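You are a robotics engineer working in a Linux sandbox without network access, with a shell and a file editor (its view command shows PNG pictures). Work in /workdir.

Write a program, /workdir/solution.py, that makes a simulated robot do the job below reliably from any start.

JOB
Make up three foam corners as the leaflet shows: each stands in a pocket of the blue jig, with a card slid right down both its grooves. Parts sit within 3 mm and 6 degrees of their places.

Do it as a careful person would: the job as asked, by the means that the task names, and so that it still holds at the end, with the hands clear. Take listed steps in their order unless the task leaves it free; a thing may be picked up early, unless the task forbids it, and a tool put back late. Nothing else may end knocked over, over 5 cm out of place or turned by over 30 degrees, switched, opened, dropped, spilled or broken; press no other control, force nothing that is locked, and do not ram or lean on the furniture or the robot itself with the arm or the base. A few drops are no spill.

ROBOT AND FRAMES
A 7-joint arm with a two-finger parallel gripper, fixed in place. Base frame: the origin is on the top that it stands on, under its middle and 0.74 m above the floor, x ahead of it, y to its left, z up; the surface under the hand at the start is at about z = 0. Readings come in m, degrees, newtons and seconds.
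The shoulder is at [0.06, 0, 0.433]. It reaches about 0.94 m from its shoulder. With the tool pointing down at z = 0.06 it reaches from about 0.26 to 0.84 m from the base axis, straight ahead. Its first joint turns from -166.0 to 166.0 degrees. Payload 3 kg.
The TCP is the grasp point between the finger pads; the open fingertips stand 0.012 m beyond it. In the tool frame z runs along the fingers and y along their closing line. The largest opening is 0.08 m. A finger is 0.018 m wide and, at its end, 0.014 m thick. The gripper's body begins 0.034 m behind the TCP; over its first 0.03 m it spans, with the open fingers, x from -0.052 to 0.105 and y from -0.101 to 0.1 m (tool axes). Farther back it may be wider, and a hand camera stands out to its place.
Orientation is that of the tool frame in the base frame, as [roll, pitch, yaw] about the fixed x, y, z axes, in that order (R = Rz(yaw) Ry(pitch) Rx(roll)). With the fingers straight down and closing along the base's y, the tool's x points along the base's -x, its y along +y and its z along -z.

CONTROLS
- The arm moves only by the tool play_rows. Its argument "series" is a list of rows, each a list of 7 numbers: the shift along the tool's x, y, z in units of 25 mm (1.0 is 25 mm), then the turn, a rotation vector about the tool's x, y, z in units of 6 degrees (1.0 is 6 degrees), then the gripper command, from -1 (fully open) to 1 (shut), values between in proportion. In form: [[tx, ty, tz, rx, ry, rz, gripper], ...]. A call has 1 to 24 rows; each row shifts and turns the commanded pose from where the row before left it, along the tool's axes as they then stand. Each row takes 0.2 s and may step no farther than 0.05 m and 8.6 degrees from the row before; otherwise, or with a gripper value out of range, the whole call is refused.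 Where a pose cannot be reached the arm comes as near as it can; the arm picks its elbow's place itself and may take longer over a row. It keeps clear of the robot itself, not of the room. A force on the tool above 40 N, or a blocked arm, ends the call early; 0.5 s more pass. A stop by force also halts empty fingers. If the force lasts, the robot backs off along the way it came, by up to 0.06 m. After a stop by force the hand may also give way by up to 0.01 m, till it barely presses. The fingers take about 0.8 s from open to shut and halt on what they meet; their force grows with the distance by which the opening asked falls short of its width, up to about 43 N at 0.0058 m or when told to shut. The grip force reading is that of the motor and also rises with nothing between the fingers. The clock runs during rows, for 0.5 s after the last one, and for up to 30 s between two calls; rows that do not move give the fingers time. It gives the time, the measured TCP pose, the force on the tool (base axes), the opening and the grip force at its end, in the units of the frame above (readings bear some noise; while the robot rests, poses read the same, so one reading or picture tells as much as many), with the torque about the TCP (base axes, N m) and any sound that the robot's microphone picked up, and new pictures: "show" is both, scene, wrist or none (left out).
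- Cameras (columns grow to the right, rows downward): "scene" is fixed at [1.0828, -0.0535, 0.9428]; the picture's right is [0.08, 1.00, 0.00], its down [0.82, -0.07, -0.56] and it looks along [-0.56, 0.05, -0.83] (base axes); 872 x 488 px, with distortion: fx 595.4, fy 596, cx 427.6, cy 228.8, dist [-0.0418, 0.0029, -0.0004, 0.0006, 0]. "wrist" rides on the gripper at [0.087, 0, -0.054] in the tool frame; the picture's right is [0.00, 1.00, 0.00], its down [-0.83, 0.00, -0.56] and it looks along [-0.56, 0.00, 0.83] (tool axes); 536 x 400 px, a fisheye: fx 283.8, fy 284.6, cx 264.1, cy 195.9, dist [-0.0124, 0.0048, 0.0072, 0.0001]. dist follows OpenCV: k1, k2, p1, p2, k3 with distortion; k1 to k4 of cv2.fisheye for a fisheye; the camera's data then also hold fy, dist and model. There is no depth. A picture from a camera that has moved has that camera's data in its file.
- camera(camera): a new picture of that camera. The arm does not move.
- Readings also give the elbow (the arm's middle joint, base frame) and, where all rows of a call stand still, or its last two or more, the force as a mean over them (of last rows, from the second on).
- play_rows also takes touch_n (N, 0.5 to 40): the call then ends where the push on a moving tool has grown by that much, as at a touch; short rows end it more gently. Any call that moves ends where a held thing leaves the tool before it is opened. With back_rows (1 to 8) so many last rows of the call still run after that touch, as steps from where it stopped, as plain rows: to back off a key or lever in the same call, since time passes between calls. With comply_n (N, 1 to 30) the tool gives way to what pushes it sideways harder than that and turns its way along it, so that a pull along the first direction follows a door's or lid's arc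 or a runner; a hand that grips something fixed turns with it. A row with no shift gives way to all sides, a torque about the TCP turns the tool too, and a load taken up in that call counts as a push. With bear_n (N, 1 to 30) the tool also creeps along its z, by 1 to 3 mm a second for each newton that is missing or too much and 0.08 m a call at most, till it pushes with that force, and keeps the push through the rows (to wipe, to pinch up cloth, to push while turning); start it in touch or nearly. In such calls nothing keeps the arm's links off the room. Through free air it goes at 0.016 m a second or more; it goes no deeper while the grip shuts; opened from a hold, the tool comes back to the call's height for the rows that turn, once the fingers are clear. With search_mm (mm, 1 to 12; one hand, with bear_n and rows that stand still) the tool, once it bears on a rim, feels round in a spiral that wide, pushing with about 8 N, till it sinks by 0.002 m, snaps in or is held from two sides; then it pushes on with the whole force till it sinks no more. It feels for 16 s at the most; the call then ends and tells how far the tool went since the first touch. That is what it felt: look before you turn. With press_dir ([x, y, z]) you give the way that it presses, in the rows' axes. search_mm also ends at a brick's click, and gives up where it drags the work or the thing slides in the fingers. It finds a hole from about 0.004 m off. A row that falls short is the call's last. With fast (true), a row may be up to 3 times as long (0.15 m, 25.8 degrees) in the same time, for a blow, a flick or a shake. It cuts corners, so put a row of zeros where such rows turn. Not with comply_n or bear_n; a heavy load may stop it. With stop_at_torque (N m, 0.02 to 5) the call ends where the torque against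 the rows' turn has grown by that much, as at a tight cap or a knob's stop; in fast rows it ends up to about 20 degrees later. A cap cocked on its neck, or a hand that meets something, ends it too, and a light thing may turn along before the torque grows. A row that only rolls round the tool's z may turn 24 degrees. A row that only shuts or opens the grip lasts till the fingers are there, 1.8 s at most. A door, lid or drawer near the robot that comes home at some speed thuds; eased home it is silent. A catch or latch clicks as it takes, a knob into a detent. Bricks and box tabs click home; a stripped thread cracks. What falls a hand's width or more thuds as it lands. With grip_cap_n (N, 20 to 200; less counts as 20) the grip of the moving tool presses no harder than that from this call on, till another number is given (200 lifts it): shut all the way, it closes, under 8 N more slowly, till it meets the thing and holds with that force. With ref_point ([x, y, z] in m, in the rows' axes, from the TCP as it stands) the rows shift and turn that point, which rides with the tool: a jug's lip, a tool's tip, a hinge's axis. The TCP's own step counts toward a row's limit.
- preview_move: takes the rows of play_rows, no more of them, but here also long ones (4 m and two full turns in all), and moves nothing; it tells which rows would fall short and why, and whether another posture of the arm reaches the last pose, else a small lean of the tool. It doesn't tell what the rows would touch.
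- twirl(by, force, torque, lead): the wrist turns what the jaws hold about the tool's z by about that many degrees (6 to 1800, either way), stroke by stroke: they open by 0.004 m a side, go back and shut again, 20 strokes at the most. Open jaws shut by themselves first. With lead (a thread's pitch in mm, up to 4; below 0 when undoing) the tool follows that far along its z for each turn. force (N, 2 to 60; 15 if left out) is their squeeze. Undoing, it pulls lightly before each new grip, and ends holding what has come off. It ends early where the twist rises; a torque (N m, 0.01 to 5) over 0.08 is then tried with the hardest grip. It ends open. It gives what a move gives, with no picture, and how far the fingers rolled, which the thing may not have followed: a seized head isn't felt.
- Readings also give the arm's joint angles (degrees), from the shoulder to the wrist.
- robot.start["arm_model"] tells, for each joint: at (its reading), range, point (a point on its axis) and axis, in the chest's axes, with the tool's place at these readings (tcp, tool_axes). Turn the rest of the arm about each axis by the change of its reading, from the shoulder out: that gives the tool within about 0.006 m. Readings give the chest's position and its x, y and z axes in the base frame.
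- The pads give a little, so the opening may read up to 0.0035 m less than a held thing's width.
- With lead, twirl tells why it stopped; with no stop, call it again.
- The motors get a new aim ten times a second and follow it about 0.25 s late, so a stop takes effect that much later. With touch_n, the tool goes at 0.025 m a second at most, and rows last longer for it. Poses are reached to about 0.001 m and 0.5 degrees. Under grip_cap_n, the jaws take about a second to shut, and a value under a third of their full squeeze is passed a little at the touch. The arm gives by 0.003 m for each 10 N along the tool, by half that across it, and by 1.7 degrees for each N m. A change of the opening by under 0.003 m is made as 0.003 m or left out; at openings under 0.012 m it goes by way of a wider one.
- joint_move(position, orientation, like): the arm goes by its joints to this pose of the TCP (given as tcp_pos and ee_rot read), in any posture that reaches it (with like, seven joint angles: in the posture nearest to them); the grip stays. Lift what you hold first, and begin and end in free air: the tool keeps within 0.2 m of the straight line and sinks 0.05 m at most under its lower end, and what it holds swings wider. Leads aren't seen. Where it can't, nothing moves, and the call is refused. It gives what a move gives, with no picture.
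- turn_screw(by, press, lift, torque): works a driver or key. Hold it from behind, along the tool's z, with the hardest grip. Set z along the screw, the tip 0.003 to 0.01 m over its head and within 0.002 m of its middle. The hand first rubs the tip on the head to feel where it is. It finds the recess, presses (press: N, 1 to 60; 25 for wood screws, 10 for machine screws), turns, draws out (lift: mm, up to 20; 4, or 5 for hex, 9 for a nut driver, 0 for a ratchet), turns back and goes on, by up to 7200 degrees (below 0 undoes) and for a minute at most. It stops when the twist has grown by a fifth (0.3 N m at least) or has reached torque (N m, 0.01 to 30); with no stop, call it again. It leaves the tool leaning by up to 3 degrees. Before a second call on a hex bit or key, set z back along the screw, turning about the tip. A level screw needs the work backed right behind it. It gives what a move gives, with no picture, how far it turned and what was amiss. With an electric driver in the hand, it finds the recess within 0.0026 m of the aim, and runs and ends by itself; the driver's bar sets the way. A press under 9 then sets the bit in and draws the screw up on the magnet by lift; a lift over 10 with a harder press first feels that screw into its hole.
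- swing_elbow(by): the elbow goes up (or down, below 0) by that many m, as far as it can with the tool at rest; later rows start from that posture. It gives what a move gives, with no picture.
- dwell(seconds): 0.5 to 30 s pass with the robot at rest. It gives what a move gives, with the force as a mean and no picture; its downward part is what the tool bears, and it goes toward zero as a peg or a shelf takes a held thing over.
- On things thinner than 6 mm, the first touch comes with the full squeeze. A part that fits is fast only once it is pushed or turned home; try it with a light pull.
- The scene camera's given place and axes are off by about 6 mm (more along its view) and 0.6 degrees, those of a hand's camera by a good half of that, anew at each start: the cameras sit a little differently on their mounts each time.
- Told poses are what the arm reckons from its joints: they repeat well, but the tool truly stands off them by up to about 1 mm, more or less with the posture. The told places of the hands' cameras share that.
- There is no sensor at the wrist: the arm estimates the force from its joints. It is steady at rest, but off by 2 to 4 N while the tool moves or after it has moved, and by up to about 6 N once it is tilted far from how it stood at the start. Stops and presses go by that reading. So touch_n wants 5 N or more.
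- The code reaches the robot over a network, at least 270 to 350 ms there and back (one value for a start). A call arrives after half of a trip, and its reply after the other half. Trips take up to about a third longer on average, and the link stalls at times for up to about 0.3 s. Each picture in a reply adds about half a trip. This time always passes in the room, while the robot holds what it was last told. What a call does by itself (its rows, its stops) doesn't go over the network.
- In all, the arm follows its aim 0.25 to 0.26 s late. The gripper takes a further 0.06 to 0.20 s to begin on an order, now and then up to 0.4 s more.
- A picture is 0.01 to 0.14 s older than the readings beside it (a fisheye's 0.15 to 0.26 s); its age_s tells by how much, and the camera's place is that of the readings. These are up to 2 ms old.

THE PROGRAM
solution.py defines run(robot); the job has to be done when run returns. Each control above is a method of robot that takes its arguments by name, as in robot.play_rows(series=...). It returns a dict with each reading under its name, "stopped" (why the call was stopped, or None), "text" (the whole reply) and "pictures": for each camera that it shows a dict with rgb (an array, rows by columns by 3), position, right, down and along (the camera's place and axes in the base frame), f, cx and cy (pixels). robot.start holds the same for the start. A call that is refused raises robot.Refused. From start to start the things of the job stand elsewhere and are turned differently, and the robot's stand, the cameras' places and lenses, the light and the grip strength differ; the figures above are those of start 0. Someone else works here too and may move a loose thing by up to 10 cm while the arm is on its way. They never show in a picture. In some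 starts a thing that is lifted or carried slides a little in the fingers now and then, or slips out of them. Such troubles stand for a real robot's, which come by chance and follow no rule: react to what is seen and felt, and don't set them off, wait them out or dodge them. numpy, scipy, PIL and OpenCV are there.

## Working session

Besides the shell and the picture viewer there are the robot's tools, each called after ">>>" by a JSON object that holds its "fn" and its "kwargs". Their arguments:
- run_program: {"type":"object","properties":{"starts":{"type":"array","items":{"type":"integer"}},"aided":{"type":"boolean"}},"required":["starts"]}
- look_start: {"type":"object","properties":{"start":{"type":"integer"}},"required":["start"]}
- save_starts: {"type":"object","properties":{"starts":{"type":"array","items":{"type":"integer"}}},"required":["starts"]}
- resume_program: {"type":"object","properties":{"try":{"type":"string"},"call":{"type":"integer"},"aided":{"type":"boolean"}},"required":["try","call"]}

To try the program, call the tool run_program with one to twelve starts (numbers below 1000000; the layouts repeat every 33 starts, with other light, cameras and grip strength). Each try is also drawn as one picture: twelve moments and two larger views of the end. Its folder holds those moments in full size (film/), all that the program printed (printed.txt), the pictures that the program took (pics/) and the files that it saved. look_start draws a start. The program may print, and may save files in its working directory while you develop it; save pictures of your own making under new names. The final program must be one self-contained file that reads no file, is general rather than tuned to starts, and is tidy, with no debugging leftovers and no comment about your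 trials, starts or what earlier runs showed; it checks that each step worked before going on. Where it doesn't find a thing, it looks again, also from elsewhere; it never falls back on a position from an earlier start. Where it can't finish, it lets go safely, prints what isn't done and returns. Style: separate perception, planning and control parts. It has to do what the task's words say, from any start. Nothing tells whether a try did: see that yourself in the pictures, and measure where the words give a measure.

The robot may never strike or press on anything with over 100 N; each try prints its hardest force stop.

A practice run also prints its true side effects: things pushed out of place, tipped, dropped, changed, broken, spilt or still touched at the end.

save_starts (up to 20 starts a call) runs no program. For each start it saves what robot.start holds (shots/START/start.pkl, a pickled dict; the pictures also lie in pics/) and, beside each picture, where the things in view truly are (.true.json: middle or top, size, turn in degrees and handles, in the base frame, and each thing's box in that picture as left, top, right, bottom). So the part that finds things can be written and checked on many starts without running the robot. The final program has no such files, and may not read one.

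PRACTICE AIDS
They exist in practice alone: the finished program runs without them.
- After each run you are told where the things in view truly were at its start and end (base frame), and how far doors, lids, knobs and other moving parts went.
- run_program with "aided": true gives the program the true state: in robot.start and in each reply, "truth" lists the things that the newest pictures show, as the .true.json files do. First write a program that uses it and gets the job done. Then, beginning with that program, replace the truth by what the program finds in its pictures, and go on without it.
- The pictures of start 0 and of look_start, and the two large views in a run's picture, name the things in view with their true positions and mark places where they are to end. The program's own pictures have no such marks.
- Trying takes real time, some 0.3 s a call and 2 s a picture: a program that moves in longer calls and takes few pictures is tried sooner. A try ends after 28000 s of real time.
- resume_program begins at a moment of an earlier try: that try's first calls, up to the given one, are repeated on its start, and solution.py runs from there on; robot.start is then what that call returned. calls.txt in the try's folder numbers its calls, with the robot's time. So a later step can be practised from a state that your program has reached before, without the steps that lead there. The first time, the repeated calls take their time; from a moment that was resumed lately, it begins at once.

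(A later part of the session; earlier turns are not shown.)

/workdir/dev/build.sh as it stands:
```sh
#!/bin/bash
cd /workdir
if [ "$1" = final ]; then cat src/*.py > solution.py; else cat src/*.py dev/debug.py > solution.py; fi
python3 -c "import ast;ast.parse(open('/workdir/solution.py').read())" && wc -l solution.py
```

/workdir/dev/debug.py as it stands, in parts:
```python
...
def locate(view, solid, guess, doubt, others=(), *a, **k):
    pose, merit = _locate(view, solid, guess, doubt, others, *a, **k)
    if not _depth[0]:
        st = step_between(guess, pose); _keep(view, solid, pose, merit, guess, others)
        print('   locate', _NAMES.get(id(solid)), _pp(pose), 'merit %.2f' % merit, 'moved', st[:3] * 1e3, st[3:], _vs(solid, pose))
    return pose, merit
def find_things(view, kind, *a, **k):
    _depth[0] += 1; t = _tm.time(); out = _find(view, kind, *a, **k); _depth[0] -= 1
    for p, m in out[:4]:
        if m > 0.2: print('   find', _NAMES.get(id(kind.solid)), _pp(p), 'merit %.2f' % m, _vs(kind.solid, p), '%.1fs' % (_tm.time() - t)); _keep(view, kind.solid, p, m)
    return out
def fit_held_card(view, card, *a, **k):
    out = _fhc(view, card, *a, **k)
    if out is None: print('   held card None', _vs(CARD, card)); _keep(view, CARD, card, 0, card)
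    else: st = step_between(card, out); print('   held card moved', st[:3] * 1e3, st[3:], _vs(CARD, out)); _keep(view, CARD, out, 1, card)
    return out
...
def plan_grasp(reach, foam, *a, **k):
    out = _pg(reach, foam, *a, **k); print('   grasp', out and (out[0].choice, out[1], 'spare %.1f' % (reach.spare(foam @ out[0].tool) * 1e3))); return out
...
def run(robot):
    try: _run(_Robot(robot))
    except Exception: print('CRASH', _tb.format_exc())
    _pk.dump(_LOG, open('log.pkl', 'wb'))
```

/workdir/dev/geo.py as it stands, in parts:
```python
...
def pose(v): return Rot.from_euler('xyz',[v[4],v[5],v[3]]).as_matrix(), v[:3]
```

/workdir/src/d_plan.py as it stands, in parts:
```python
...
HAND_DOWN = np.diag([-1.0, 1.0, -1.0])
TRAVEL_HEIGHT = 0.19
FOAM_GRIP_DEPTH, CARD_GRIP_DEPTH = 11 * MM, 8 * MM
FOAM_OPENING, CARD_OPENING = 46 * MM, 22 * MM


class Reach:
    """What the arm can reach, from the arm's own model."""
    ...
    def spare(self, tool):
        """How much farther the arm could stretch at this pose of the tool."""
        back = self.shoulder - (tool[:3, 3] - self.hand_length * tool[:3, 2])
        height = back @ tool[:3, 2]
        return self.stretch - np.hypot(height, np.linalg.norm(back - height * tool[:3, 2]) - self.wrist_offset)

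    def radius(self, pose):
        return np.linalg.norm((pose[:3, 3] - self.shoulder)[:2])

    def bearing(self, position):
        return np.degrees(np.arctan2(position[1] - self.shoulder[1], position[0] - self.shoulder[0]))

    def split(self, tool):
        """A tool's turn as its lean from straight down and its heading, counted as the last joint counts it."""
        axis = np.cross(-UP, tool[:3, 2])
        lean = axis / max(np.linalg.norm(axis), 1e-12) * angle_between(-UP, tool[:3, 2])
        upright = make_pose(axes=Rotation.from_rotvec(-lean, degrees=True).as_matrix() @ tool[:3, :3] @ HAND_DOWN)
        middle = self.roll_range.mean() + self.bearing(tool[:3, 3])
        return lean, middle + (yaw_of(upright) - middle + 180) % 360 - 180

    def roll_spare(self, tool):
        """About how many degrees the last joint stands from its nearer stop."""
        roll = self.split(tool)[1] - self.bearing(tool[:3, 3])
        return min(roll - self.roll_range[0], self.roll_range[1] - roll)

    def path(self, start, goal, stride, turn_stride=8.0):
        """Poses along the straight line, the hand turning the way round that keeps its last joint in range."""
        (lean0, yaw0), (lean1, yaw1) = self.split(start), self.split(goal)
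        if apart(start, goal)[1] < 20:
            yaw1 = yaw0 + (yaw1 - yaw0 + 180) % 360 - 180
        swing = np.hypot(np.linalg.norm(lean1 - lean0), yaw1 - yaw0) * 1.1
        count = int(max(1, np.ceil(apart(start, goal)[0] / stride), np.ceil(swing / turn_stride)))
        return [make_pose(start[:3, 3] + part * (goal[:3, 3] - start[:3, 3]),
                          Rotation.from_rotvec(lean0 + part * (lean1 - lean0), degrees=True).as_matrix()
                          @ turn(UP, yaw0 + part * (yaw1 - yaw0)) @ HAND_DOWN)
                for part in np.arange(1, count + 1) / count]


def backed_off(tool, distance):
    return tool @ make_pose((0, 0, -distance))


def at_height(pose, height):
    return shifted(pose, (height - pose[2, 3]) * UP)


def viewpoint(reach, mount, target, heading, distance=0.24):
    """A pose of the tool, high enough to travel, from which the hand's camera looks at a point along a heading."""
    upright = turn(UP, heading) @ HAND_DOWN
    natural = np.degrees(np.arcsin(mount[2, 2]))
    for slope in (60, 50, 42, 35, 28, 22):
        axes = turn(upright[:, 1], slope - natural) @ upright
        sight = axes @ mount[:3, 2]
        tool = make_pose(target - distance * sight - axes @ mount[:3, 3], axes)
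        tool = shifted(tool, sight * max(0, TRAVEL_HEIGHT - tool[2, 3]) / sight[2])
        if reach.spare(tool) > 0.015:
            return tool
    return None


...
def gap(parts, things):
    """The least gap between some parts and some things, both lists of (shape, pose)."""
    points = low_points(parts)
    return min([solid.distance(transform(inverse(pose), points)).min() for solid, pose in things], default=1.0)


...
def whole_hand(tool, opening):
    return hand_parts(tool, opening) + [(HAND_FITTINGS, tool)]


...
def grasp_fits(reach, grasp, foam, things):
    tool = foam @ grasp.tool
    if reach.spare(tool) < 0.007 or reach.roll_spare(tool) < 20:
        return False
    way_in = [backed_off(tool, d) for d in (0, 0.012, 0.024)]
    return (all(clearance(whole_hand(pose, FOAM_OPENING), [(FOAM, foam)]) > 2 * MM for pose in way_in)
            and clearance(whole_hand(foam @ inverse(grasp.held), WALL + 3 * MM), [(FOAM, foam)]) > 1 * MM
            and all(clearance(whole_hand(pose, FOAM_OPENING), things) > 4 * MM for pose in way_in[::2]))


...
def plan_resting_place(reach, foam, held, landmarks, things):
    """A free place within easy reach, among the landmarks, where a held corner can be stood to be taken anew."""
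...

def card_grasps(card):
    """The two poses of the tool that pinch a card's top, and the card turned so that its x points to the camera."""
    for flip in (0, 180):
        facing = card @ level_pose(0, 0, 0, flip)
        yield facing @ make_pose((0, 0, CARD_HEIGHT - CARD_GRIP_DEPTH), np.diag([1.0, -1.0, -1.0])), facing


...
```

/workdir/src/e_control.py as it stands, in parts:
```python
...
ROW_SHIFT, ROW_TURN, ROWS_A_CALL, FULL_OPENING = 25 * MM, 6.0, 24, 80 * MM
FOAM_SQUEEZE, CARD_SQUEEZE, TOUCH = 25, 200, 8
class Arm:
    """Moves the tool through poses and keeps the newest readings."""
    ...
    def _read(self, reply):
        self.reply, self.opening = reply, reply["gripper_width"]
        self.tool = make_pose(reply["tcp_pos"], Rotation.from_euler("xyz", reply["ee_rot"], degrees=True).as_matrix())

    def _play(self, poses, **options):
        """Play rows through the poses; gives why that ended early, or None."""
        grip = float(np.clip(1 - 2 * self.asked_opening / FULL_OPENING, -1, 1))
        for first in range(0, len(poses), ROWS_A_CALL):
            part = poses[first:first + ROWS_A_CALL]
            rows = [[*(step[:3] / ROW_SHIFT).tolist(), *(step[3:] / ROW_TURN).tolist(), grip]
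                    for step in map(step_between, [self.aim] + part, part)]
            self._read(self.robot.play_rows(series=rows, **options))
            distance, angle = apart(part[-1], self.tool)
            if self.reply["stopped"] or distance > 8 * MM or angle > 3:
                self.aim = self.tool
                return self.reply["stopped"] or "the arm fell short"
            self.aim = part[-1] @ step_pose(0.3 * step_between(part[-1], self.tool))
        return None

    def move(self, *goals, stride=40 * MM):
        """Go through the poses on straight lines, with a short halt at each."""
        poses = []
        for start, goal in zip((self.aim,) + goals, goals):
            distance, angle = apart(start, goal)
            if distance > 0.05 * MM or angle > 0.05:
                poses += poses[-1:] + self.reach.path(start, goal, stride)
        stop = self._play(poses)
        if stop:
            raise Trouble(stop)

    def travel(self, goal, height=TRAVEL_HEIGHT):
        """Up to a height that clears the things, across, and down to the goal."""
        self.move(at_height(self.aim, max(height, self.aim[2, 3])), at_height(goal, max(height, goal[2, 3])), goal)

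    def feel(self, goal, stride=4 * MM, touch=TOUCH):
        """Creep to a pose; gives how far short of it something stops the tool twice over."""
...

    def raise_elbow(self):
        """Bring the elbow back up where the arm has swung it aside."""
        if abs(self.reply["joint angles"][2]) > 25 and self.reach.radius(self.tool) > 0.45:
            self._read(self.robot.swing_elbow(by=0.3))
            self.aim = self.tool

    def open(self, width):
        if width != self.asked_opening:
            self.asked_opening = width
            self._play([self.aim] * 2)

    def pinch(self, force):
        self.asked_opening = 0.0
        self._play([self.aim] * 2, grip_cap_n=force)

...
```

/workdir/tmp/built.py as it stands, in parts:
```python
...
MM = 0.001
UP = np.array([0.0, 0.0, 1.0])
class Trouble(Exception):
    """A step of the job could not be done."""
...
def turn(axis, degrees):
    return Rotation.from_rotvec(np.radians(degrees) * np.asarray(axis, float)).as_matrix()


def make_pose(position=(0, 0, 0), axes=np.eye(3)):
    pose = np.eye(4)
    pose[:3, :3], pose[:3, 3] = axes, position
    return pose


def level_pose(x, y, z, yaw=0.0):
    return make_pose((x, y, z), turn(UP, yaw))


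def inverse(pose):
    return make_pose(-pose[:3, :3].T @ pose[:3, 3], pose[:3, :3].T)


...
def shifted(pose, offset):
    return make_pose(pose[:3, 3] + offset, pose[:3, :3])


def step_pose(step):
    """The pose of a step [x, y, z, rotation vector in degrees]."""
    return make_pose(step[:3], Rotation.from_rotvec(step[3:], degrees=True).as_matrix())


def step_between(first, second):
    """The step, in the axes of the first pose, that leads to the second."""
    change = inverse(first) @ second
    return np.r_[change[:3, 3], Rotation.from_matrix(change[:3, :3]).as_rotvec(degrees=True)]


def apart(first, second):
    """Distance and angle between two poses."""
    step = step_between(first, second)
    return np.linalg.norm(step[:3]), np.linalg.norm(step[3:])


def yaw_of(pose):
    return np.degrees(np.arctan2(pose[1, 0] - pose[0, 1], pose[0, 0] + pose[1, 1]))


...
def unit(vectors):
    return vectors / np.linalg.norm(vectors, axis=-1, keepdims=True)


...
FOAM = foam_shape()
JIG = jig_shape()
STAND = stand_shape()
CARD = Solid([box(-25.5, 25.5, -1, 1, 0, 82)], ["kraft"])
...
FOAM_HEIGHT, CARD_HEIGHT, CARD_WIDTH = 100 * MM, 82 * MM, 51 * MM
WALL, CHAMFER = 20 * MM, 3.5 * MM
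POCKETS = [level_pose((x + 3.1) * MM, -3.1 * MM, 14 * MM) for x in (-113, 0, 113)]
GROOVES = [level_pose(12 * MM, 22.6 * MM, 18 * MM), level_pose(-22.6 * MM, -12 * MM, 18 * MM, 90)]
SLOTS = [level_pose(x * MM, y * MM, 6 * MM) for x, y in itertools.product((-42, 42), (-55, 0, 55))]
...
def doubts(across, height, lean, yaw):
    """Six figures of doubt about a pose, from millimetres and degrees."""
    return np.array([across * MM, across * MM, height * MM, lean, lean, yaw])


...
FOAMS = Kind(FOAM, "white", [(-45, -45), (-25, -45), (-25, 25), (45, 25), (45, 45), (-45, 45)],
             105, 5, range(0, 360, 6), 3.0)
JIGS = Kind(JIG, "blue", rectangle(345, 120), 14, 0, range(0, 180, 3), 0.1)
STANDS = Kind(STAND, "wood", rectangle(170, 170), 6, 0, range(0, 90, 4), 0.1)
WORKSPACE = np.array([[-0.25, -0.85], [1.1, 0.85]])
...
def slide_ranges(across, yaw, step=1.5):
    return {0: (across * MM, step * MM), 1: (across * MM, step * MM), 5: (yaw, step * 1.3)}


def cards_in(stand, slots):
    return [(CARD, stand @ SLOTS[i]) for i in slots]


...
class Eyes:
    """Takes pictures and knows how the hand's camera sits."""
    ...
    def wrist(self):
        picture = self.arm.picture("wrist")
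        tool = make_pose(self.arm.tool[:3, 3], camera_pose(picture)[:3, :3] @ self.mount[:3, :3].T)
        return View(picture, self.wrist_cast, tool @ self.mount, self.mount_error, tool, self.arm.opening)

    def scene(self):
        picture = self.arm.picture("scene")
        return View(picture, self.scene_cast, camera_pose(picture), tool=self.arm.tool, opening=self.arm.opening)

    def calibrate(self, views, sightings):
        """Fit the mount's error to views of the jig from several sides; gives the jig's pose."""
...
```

View /workdir/tmp/a.png

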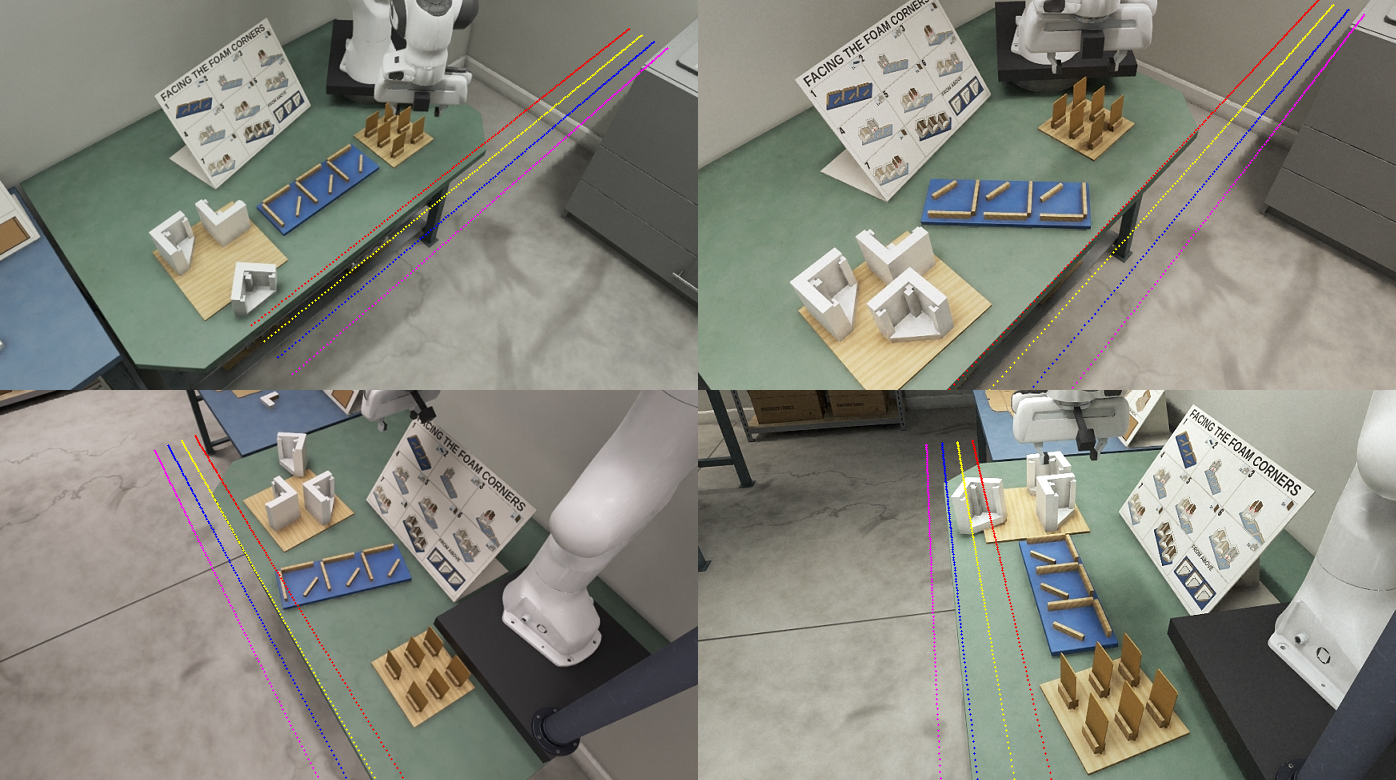

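```bash
cd /workdir && python3 - <<'E'
p='/workdir/src/d_plan.py'
s=open(p).read()
s=s.replace('''TRAVEL_HEIGHT = 0.19
''','''TRAVEL_HEIGHT, CARD_CARRY_HEIGHT, FOAM_CARRY_HEIGHT, INNER_RADIUS = 0.19, 0.21, 0.225, 0.30
''')
s=s.replace('''    def split(self, tool):''','''    def kept_out(self, tool, radius=INNER_RADIUS):
        """The pose, moved away from the robot's body if it lies inside the radius."""
        outward = unit((tool[:3, 3] - self.shoulder) * [1, 1, 0])
        return shifted(tool, outward * max(0.0, radius - self.radius(tool)))

    def split(self, tool):''')
s=s.replace('''        return [make_pose(start[:3, 3] + part * (goal[:3, 3] - start[:3, 3]),
                          Rotation.from_rotvec(lean0 + part * (lean1 - lean0), degrees=True).as_matrix()
                          @ turn(UP, yaw0 + part * (yaw1 - yaw0)) @ HAND_DOWN)
                for part in np.arange(1, count + 1) / count]''','''        least = min(self.radius(start), self.radius(goal), INNER_RADIUS) - MM
        return [self.kept_out(make_pose(start[:3, 3] + part * (goal[:3, 3] - start[:3, 3]),
                                        Rotation.from_rotvec(lean0 + part * (lean1 - lean0), degrees=True).as_matrix()
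                                        @ turn(UP, yaw0 + part * (yaw1 - yaw0)) @ HAND_DOWN), least)
                for part in np.arange(1, count + 1) / count]''')
s=s.replace('''        if reach.spare(tool) > 0.015:
            return tool
    return None''','''        if reach.spare(tool) > 0.015:
            return reach.kept_out(tool, INNER_RADIUS + 0.02)
    return viewpoint(reach, mount, target, heading, distance + 0.04)''')
s=s.replace("reach.spare(tool) < 0.007","reach.spare(tool) < LEAST_SPARE")
s=s.replace("FOAM_OPENING, CARD_OPENING = 46 * MM, 22 * MM\n","FOAM_OPENING, CARD_OPENING = 46 * MM, 22 * MM\nLEAST_SPARE = 3 * MM\n")
old=s[s.index("def card_grasps(card):"):]
new='''def plan_card_grasp(reach, card, things):
    """The pose of the tool that pinches a card's top, and the card in the tool's frame, its x towards the camera."""
    options = []
    for flip, depth in itertools.product((0, 180), CARD_GRIP_DEPTHS):
        held = inverse(make_pose((0, 0, CARD_HEIGHT - depth), np.diag([1.0, -1.0, -1.0])))
        tool = card @ level_pose(0, 0, 0, flip) @ inverse(held)
        room = min(gap(whole_hand(tool, CARD_OPENING), things), 3 * MM)
        options.append((20 * room / MM + depth / MM + 0.2 * min(reach.roll_spare(tool), 90), tool, held))
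    return max(options, key=lambda option: option[0])[1:]
'''
s=s.replace(old,new)
s=s.replace("FOAM_GRIP_DEPTH, CARD_GRIP_DEPTH = 11 * MM, 8 * MM","FOAM_GRIP_DEPTH, CARD_GRIP_DEPTHS = 11 * MM, (8 * MM, 5 * MM, 2 * MM)")
open(p,'w').write(s)

p='/workdir/src/e_control.py'
s=open(p).read()
old=s[s.index("    def _play("):s.index("    def move(")]
new='''    def _rows(self, poses):
        grip = float(np.clip(1 - 2 * self.asked_opening / FULL_OPENING, -1, 1))
        return [[*(step[:3] / ROW_SHIFT).tolist(), *(step[3:] / ROW_TURN).tolist(), grip]
                for step in map(step_between, [self.aim] + poses, poses)]

    def _play(self, poses, **options):
        """Play rows through the poses; gives why that ended early, or None."""
        for first in range(0, len(poses), ROWS_A_CALL):
            part = poses[first:first + ROWS_A_CALL]
            self._read(self.robot.play_rows(series=self._rows(part), **options))
            distance, angle = apart(part[-1], self.tool)
            if self.reply["stopped"] or distance > 8 * MM or angle > 3 or "out of reach" in self.reply["text"]:
                self.aim = self.tool
                return self.reply["stopped"] or "the arm fell short"
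            self.aim = part[-1] @ step_pose(0.3 * step_between(part[-1], self.tool))
        return None

    def reaches(self, *goals):
        """Whether the arm could go through the poses from where it stands."""
        poses = sum((self.reach.path(start, goal, 0.05, 30) for start, goal in zip((self.aim,) + goals, goals)), [])
        return "would fall short" not in self.robot.preview_move(series=self._rows(poses[:ROWS_A_CALL]))["text"]

'''
s=s.replace(old,new)
s=s.replace('''        self.move(at_height(self.aim, max(height, self.aim[2, 3])), at_height(goal, max(height, goal[2, 3])), goal)
''','''        self.move(*(self.reach.kept_out(at_height(pose, max(height, pose[2, 3]))) for pose in (self.aim, goal)), goal)
        self._raise_elbow()
''')
s=s.replace("def raise_elbow","def _raise_elbow").replace("self.reach.radius(self.tool) > 0.45","self.reach.radius(self.tool) > 0.45 and self.tool[2, 3] > 0.18")
open(p,'w').write(s)
E
cat > src/f_job.py <<'E'


# ======================================================================================
# The job
# ======================================================================================

SURE = 0.55


def around(pose, radius):
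    return pose[:2, 3] + np.array([[-radius], [radius]])


def best_sure(found):
    return found[0][0] if found and found[0][1] > SURE else None


class Job:
    """The steps of the job, and what is known of where the things are."""

    def __init__(self, robot):
        self.reach = Reach(robot.start)
        self.arm = Arm(robot, self.reach)
        self.eyes = Eyes(self.arm, robot.start)
        self.jig = self.stand = self.held = None
        self.loose, self.seated, self.faced, self.vacated = [], {}, set(), []
        self.stocked, self.stand_shift = set(range(len(SLOTS))), np.zeros(3)

    def things(self, *but):
        """The known things as (shape, pose), without those at the given poses."""
        things = [(JIG, self.jig), (STAND, self.stand)] + [(FOAM, pose) for pose in self.loose + list(self.seated.values())]
        things += [(CARD, self.seated[pocket] @ GROOVES[groove]) for pocket, groove in self.faced]
        things += [] if self.stand is None else cards_in(self.stand, self.stocked)
        return [(solid, pose) for solid, pose in things if pose is not None and all(pose is not b for b in but)]

    # ---- Finding the things

    def look_at(self, pose, heading=None, distance=0.24):
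        heading = self.reach.bearing(pose[:3, 3]) if heading is None else heading
        self.arm.travel(viewpoint(self.reach, self.eyes.mount, pose[:3, 3], heading, distance))
        return self.eyes.wrist()

    def survey(self):
        first = self.eyes.scene()
        rough = find_things(first, JIGS, height_doubt=8)[0][0]
        self.arm.move(at_height(self.arm.aim, 0.35))
        views, sightings = [], []
        for swing, height in ((-60, 0.26), (20, 0.19), (100, 0.26), (170, 0.19)):
            heading = self.reach.bearing(rough[:3, 3]) + swing
            self.arm.travel(make_pose([*rough[:2, 3], height], turn(UP, heading) @ HAND_DOWN))
            view = self.eyes.wrist()
            jig = best_sure(find_things(view, JIGS, around(rough, 0.25), height_doubt=8, tries=2))
            if jig is not None:
                views.append(view)
                sightings.append(jig)
        self.jig = self.eyes.calibrate(views, sightings)
        found = sum((find_things(view, STANDS, others=self.things(), height_doubt=doubt, slots=self.stocked, tries=4)
                     for view, doubt in [(first, 8)] + [(view, 2) for view in views]), [])
        rough = max(found, key=lambda item: item[1])[0]
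        self.find_stand(rough)

    def find_stand(self, near):
        view = self.look_at(near, self.reach.bearing(near[:3, 3]) + 140, 0.26)
        stand = best_sure(find_things(view, STANDS, around(near, 0.22), self.things(self.stand)[:1], slots=self.stocked))
        if stand is None:
            raise Trouble("the card stand isn't to be seen")
        self.stand = stand

    def note_corners(self, view, area, height_doubt=2.0, tries=10):
        fixed = self.things(*self.loose)
        found = [pose for pose, merit in find_things(view, FOAMS, area, fixed, height_doubt, tries) if merit > SURE]
        self.loose = found[:len(POCKETS) - len(self.seated)]

    def check_hold(self):
        if self.held is not None and self.arm.opening < (WALL / 2 if self.held[0] is FOAM else 0.35 * MM):
            self.held = None
            raise Trouble("the fingers hold nothing")

    def attempt(self, step, *arguments, tries=3):
        for _ in range(tries):
            try:
                return step(*arguments)
            except Trouble as trouble:
                print("TROUBLE", trouble)
                if self.arm.opening < 0.35 * MM or "left the tool" in str(trouble):
                    self.held = None
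                self.eyes.wrist()
                self.arm.move(self.reach.kept_out(at_height(self.arm.aim, max(self.arm.aim[2, 3], 0.23))))
                self.eyes.wrist()
                self.eyes.scene()

    # ---- Corners

    def pick_corner(self, seat):
        """Take the nearest loose corner; gives whether the grasp suits the seat."""
        self.arm.open(FOAM_OPENING)
        self.note_corners(self.eyes.scene(), WORKSPACE, 8, 16)
        if not self.loose:
            raise Trouble("no loose corner is to be seen")
        rough = min(self.loose, key=self.reach.radius)
        self.note_corners(self.look_at(shifted(rough, 0.05 * UP)), around(rough, 0.25))
        if not self.loose:
            raise Trouble("no loose corner is to be seen")
        foam = min(self.loose, key=self.reach.radius)
        plan = plan_grasp(self.reach, foam, seat, self.things(foam))
        if plan is None:
            raise Trouble("no grasp")
        grasp, direct = plan
        self.loose = [pose for pose in self.loose if pose is not foam]
        self.arm.travel(backed_off(foam @ grasp.tool, 0.05))
        foam, merit = locate(self.eyes.wrist(), FOAM, foam, doubts(4, 2, 2, 3), self.things(), slide_ranges(6, 4))
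        if merit < SURE:
            raise Trouble("the corner is gone")
        self.arm.move(backed_off(foam @ grasp.tool, 0.035))
        if self.arm.feel(foam @ grasp.tool) > 3 * MM:
            raise Trouble("the fingers met something")
        self.arm.pinch(FOAM_SQUEEZE)
        self.held = FOAM, grasp.held
        self.vacated.append(foam)
        self.check_hold()
        self.arm.move(shifted(self.arm.aim, 0.02 * UP), stride=10 * MM)
        self.arm.move(at_height(self.arm.aim, FOAM_CARRY_HEIGHT), stride=25 * MM)
        self.see_held_corner()
        return direct

    def see_held_corner(self):
        view, held = self.eyes.wrist(), self.held[1]
        self.check_hold()
        ranges = {0: (9 * MM, 1.5 * MM), 2: (12 * MM, 1.5 * MM), 4: (12, 1.5)}
        foam, merit = locate(view, FOAM, view.tool @ held, doubts(4, 4, 3, 2), (), ranges, inverse(held))
        self.held = FOAM, inverse(view.tool) @ foam
        return view

    def tool_for(self, pose):
        return pose @ inverse(self.held[1])

    def release(self, opening):
        self.arm.open(opening)
        self.held = None
        self.arm.move(backed_off(self.arm.aim, 0.045), stride=20 * MM)

    def seat_corner(self, pocket):
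        while self.held is None and not self.pick_corner(self.jig @ POCKETS[pocket]):
            place = plan_resting_place(self.reach, self.vacated[-1], self.held[1], [self.jig] + self.vacated, self.things())
            self.arm.travel(self.tool_for(shifted(place, 0.02 * UP)), FOAM_CARRY_HEIGHT)
            self.see_held_corner()
            self.arm.feel(self.tool_for(shifted(place, -7 * MM * UP)), 2 * MM)
            self.release(FOAM_OPENING)
        for height, over in ((0.122, FOAM_CARRY_HEIGHT), (0.025, 0)):
            self.arm.travel(self.tool_for(shifted(self.jig @ POCKETS[pocket], height * UP)), over)
            view = self.see_held_corner()
            self.jig, merit = locate(view, JIG, self.jig, doubts(3, 1, 0.2, 1), self.things(self.jig) + [(FOAM, view.tool @ self.held[1])], slide_ranges(5, 2))
        seat = self.jig @ POCKETS[pocket]
        self.arm.move(self.tool_for(shifted(seat, 0.022 * UP)))
        if self.arm.feel(self.tool_for(shifted(seat, -0.5 * MM * UP))) > 3 * MM:
            raise Trouble("the corner doesn't go down")
        self.release(FOAM_OPENING)
        self.seated[pocket], merit = locate(self.eyes.wrist(), FOAM, seat, doubts(3, 2, 2, 3), self.things(), slide_ranges(5, 4))

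    # ---- Cards

    def slots_by_radius(self):
        return sorted(self.stocked, key=lambda slot: self.reach.radius(self.stand @ SLOTS[slot]))

    def card_grasp(self, stand, slot):
        return plan_card_grasp(self.reach, stand @ SLOTS[slot], [(FOAM, pose) for pose in self.seated.values()])

    def pinch_card(self, slot):
        self.arm.open(CARD_OPENING)
        tool, held = self.card_grasp(self.stand, slot)
        in_stand = inverse(self.stand) @ tool
        self.arm.travel(at_height(tool, 0.125))
        stand, merit = locate(self.eyes.wrist(), STAND, self.stand, doubts(3, 1, 0.2, 2), self.things(self.stand), slide_ranges(6, 4))
        if merit < SURE:
            self.find_stand(self.stand)
            raise Trouble("the stand has moved")
        self.stand = stand
        self.arm.move(at_height(stand @ in_stand, 0.11))
        if self.arm.feel(stand @ in_stand) > 3 * MM:
            raise Trouble("the fingers met something")
        self.arm.pinch(CARD_SQUEEZE)
        self.held = CARD, held

    def slide_stand(self, offset):
        self.arm.move(shifted(self.arm.aim, offset), stride=8 * MM)
        self.stand, self.stand_shift = shifted(self.stand, offset), self.stand_shift + offset

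    def make_room(self):
        """Draw the stand away from the robot's body till the hand can get at all its cards."""
        slots = self.slots_by_radius()
        away = self.stand[:3, 1] * [1, 1, 0] * np.sign(self.stand[:3, 1] @ (self.stand[:3, 3] - self.reach.shoulder))

        def gets_at(slot, shift):
            tool = self.card_grasp(shifted(self.stand, (shift - 4 * MM) * away), slot)[0]
            return self.arm.reaches(self.reach.kept_out(at_height(tool, TRAVEL_HEIGHT)), at_height(tool, 0.125), tool,
                                    at_height(tool, 0.178))

        shift = 0.0
        for slot in slots[:2]:
            while shift < 0.13 and not gets_at(slot, shift):
                shift += 0.015
        print("SHIFT", shift)
        if shift:
            self.pinch_card(slots[-1])
            self.slide_stand((shift + 5 * MM) * away)
            self.release(CARD_OPENING)

    def pick_card(self):
        if not self.stocked:
            raise Trouble("no card is left in the stand")
        slot = self.slots_by_radius()[0]
        self.pinch_card(slot)
        self.check_hold()
        self.stocked.remove(slot)
        if not self.stocked and self.stand_shift.any():
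            self.slide_stand(-self.stand_shift)
        self.arm.move(shifted(self.arm.aim, 0.025 * UP), stride=10 * MM)
        self.arm.move(at_height(self.arm.aim, 0.178 if self.stocked else 0.125), stride=25 * MM)
        self.eyes.wrist()

    def slide_card(self, pocket, groove):
        if pocket not in self.seated:
            return
        if self.held is None:
            self.pick_card()
        foam = self.seated[pocket]
        way = max((GROOVES[groove] @ level_pose(0, 0, 0, flip) for flip in (0, 180)), key=lambda way: self.reach.roll_spare(self.tool_for(foam @ way)))
        inward = -foam[:3, :3] @ GROOVES[groove][:3, 1]

        def tool_for(height, off=0.0):
            return self.tool_for(shifted(self.seated[pocket] @ way, (height - 18 * MM) * UP + off * inward))

        for height, over in ((0.122, CARD_CARRY_HEIGHT), (0.107, 0)):
            self.arm.travel(tool_for(height, 2 * MM), over)
            view = self.eyes.wrist()
            self.check_hold()
            card = fit_held_card(view, view.tool @ self.held[1])
            if card is not None:
                self.held = CARD, inverse(view.tool) @ card
            self.seated[pocket], merit = locate(view, FOAM, self.seated[pocket], doubts(3, 1, 0.4, 2), self.things(self.seated[pocket]) + [(CARD, view.tool @ self.held[1])], slide_ranges(4, 3))
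        self.arm.move(tool_for(0.104, 2 * MM))
        self.arm.feel(tool_for(0.095, 2 * MM), 2 * MM)
        self.arm.move(tool_for(0.095))
        self.eyes.wrist()
        if self.arm.feel(tool_for(0.083), 1.5 * MM) > 3 * MM or self.arm.feel(at_height(tool_for(0.04), 0.129), 5 * MM) > 3 * MM:
            raise Trouble("the card doesn't go in")
        self.eyes.wrist()
        self.release(10 * MM)
        self.faced.add((pocket, groove))
        self.look_at(shifted(self.seated[pocket], 0.06 * UP), yaw_of(self.jig) + 135, 0.2)


def run(robot):
    job = Job(robot)
    try:
        job.survey()
        job.attempt(job.make_room)
        for pocket in range(len(POCKETS)):
            job.attempt(job.seat_corner, pocket)
            for groove in range(len(GROOVES)):
                job.attempt(job.slide_card, pocket, groove)
        job.arm.move(at_height(job.arm.aim, 0.3))
    except Trouble as trouble:
        print("Not done:", trouble)
E
python3 - <<'E'
p='/workdir/dev/debug.py'
s=open(p).read()
s=s.replace("    _pk.dump(_LOG, open('log.pkl', 'wb'))","    _pk.dump(_LOG, open('log.pkl', 'wb')); print(' ' * 1600); print('END')")
open(p,'w').write(s)
E
dev/build.sh
```

```text
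1256 solution.py
```

>>> {"fn": "run_program", "kwargs": {"starts": [4,13], "aided": true}}

```text
start 4: the program ran to its end; ended at 427 s after 218 calls; force stops 0; side effects: none; picture: runs/013_start4/film.png
truly, at the start (base frame, m): corner jig middle [0.402, 0.306, 0.015], turned -105.0 degrees; grooved foam corner middle [0.858, 0.231, 0.055], turned 144.0 degrees; kraft facing card middle [0.117, 0.344, 0.047], turned 180.0 degrees; kraft facing card middle [0.117, 0.285, 0.047], turned 180.0 degrees; grooved foam corner middle [0.631, 0.231, 0.056], turned -82.0 degrees; kraft facing card middle [0.117, 0.234, 0.047], turned 180.0 degrees; kraft facing card middle [0.033, 0.34, 0.047], turned 180.0 degrees; grooved foam corner middle [0.681, 0.361, 0.056], turned 99.0 degrees; kraft facing card middle [0.033, 0.285, 0.047], turned 180.0 degrees; kraft facing card middle [0.033, 0.23, 0.047], turned 180.0 degrees; corner leaflet middle [0.399, 0.006, 0.133], turned -180.0 degrees; corner board middle [0.688, 0.297, 0.003], turned -174.0 degrees
truly, at the end (base frame, m): corner jig middle [0.402, 0.306, 0.015], turned -105.0 degrees; grooved foam corner middle [0.858, 0.231, 0.055], turned 144.0 degrees; kraft facing card middle [0.117, 0.422, 0.047], turned -180.0 degrees; kraft facing card middle [0.118, 0.365, 0.047], turned -178.0 degrees; grooved foam corner middle [0.428, 0.413, 0.064], turned -105.0 degrees; kraft facing card middle [0.117, 0.312, 0.047], turned -179.0 degrees; kraft facing card middle [0.032, 0.418, 0.047], turned -178.0 degrees; grooved foam corner middle [0.399, 0.304, 0.064], turned -105.0 degrees; kraft facing card middle [0.034, 0.363, 0.047], turned -178.0 degrees; kraft facing card middle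 [0.447, 0.396, 0.073], turned 75.0 degrees; corner board middle [0.688, 0.297, 0.003], turned -174.0 degrees; corner leaflet middle [0.399, 0.006, 0.133], turned -180.0 degrees; card stand middle [0.076, 0.366, 0.012], turned -178.0 degrees
19s picture<wrist<new n1 p[406.8 380.3 207.6] r[-179.8, -4.4, -132.2] w45.6 F[-0.3, -1.7, -1.3] q[ 22  20  25 131 -15  36  10]  
   VIEW 88 wrist
TROUBLE no loose corner is to be seen
214 422s picture<wrist<new n1 p[406.8 380.3 207.6] r[-179.8, -4.4, -132.2] w45.6 F[-0.4, -1.8, -1.2] q[ 22  20  25 131 -15  36  10]  
   VIEW 89 wrist
215 423s move<attempt<run n1 p[406.6 380.3 230.1] r[-179.8, -4.3, -132.2] w45.6 F[1.0, -2.0, -2.7] q[ 21  17  27 131 -12  39   9]  
216 424s picture<wrist<new n1 p[406.7 380.4 229.9] r[-179.8, -4.4, -132.2] w45.6 F[1.0, -2.0, -2.5] q[ 21  17  26 131 -12  39   9]  
   VIEW 90 wrist
217 425s picture<scene<new n1 p[406.7 380.4 229.9] r[-179.8, -4.4, -132.2] w45.6 F[0.9, -1.9, -2.4] q[ 21  17  26 131 -12  39   9]  
   VIEW 91 scene
218 427s move<run<run n2 p[406.4 379.9 300.7] r[-179.8, -4.3, -132.2] w45.6 F[1.4, -1.0, -0.7] q[ 19   8  29 130  -5  48   4]  
                                                                                                                                                                                                                                                                                                                                                                                                                                                                                                                                                                                                                                                                                                                                                                                                                                                                                                                                                                                                                                                                                                                                                                                                                                                                                                               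                                                                                                                                                                                                                                                                                                                                                 
END

start 13: the program ran to its end; ended at 276 s after 143 calls; force stops 0; side effects: none; picture: runs/013_start13/film.png
truly, at the start (base frame, m): corner jig middle [0.461, -0.126, 0.015], turned 135.0 degrees; grooved foam corner middle [0.695, -0.447, 0.056], turned 139.0 degrees; kraft facing card middle [0.326, 0.09, 0.047], turned 135.0 degrees; kraft facing card middle [0.285, 0.049, 0.047], turned 135.0 degrees; grooved foam corner middle [0.607, -0.357, 0.056], turned -133.0 degrees; kraft facing card middle [0.248, 0.012, 0.047], turned 135.0 degrees; kraft facing card middle [0.264, 0.147, 0.047], turned 135.0 degrees; grooved foam corner middle [0.808, -0.245, 0.052], turned 92.0 degrees; kraft facing card middle [0.225, 0.108, 0.047], turned 135.0 degrees; kraft facing card middle [0.186, 0.069, 0.047], turned 135.0 degrees; card stand middle [0.256, 0.079, 0.012], turned 135.0 degrees
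truly, at the end (base frame, m): corner jig middle [0.461, -0.126, 0.015], turned 135.0 degrees; grooved foam corner middle [0.695, -0.447, 0.056], turned 139.0 degrees; kraft facing card middle [0.414, 0.18, 0.047], turned 137.0 degrees; kraft facing card middle [0.378, 0.142, 0.047], turned 137.0 degrees; grooved foam corner middle [0.54, -0.201, 0.064], turned 135.0 degrees; kraft facing card middle [0.565, -0.209, 0.073], turned 45.0 degrees; kraft facing card middle [0.355, 0.24, 0.047], turned 137.0 degrees; grooved foam corner middle [0.808, -0.245, 0.052], turned 92.0 degrees; kraft facing card middle [0.317, 0.2, 0.047], turned 137.0 degrees; kraft facing card middle [0.516, -0.21, 0.073], turned -45.0 degrees; corner board middle [0.695, -0.359, 0.003], turned 135.0 degrees; corner leaflet middle [0.254, -0.377, 0.133], turned 147.0 degrees
oached as far as the arm can: row 1 (row 1: joint 1 at its end (1 is at the shoulder); short by 0.032 
TROUBLE the arm fell short
140 272s picture<wrist<new n1 p[ 647.  -375.3  230.1] r[-180.0, -3.9, 134.0] w46.5 F[-0.9, -1.4, -2.6] q[-164  -86   93   82   84   91  -19]  
   VIEW 49 wrist
141 273s picture<wrist<new n1 p[ 647.1 -375.3  230.1] r[-180.0, -3.9, 134.0] w46.5 F[-0.9, -1.4, -2.6] q[-164  -86   93   82   84   91  -19]  
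   VIEW 50 wrist
142 274s picture<scene<new n1 p[ 647.  -375.3  230.1] r[-180.0, -3.9, 134.0] w46.5 F[-0.9, -1.4, -2.6] q[-164  -86   93   82   84   91  -19]  
   VIEW 51 scene
143 276s move<run<run n2 p[ 647.5 -374.4  280.1] r[-180.0, -3.9, 134.0] w46.5 F[0.0, 0.5, -1.7] q[-164  -80   92   81   79   93  -19]  out of reach, approached as far as the arm can: row 2 (row 2: joint 1 at its end (1 is at the shoulder); short by 0.02 m
Not done: the arm fell short
                                                                                                                                                                                                                                                                                                                                                                                                                                                                                                                                                                                                                                                                                                                                                                                                                                                                                                                                                                                                                                                                                                                                                                                                                                                                                                                                                                                                                                                                                                                                                                                                                                                                
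END
```

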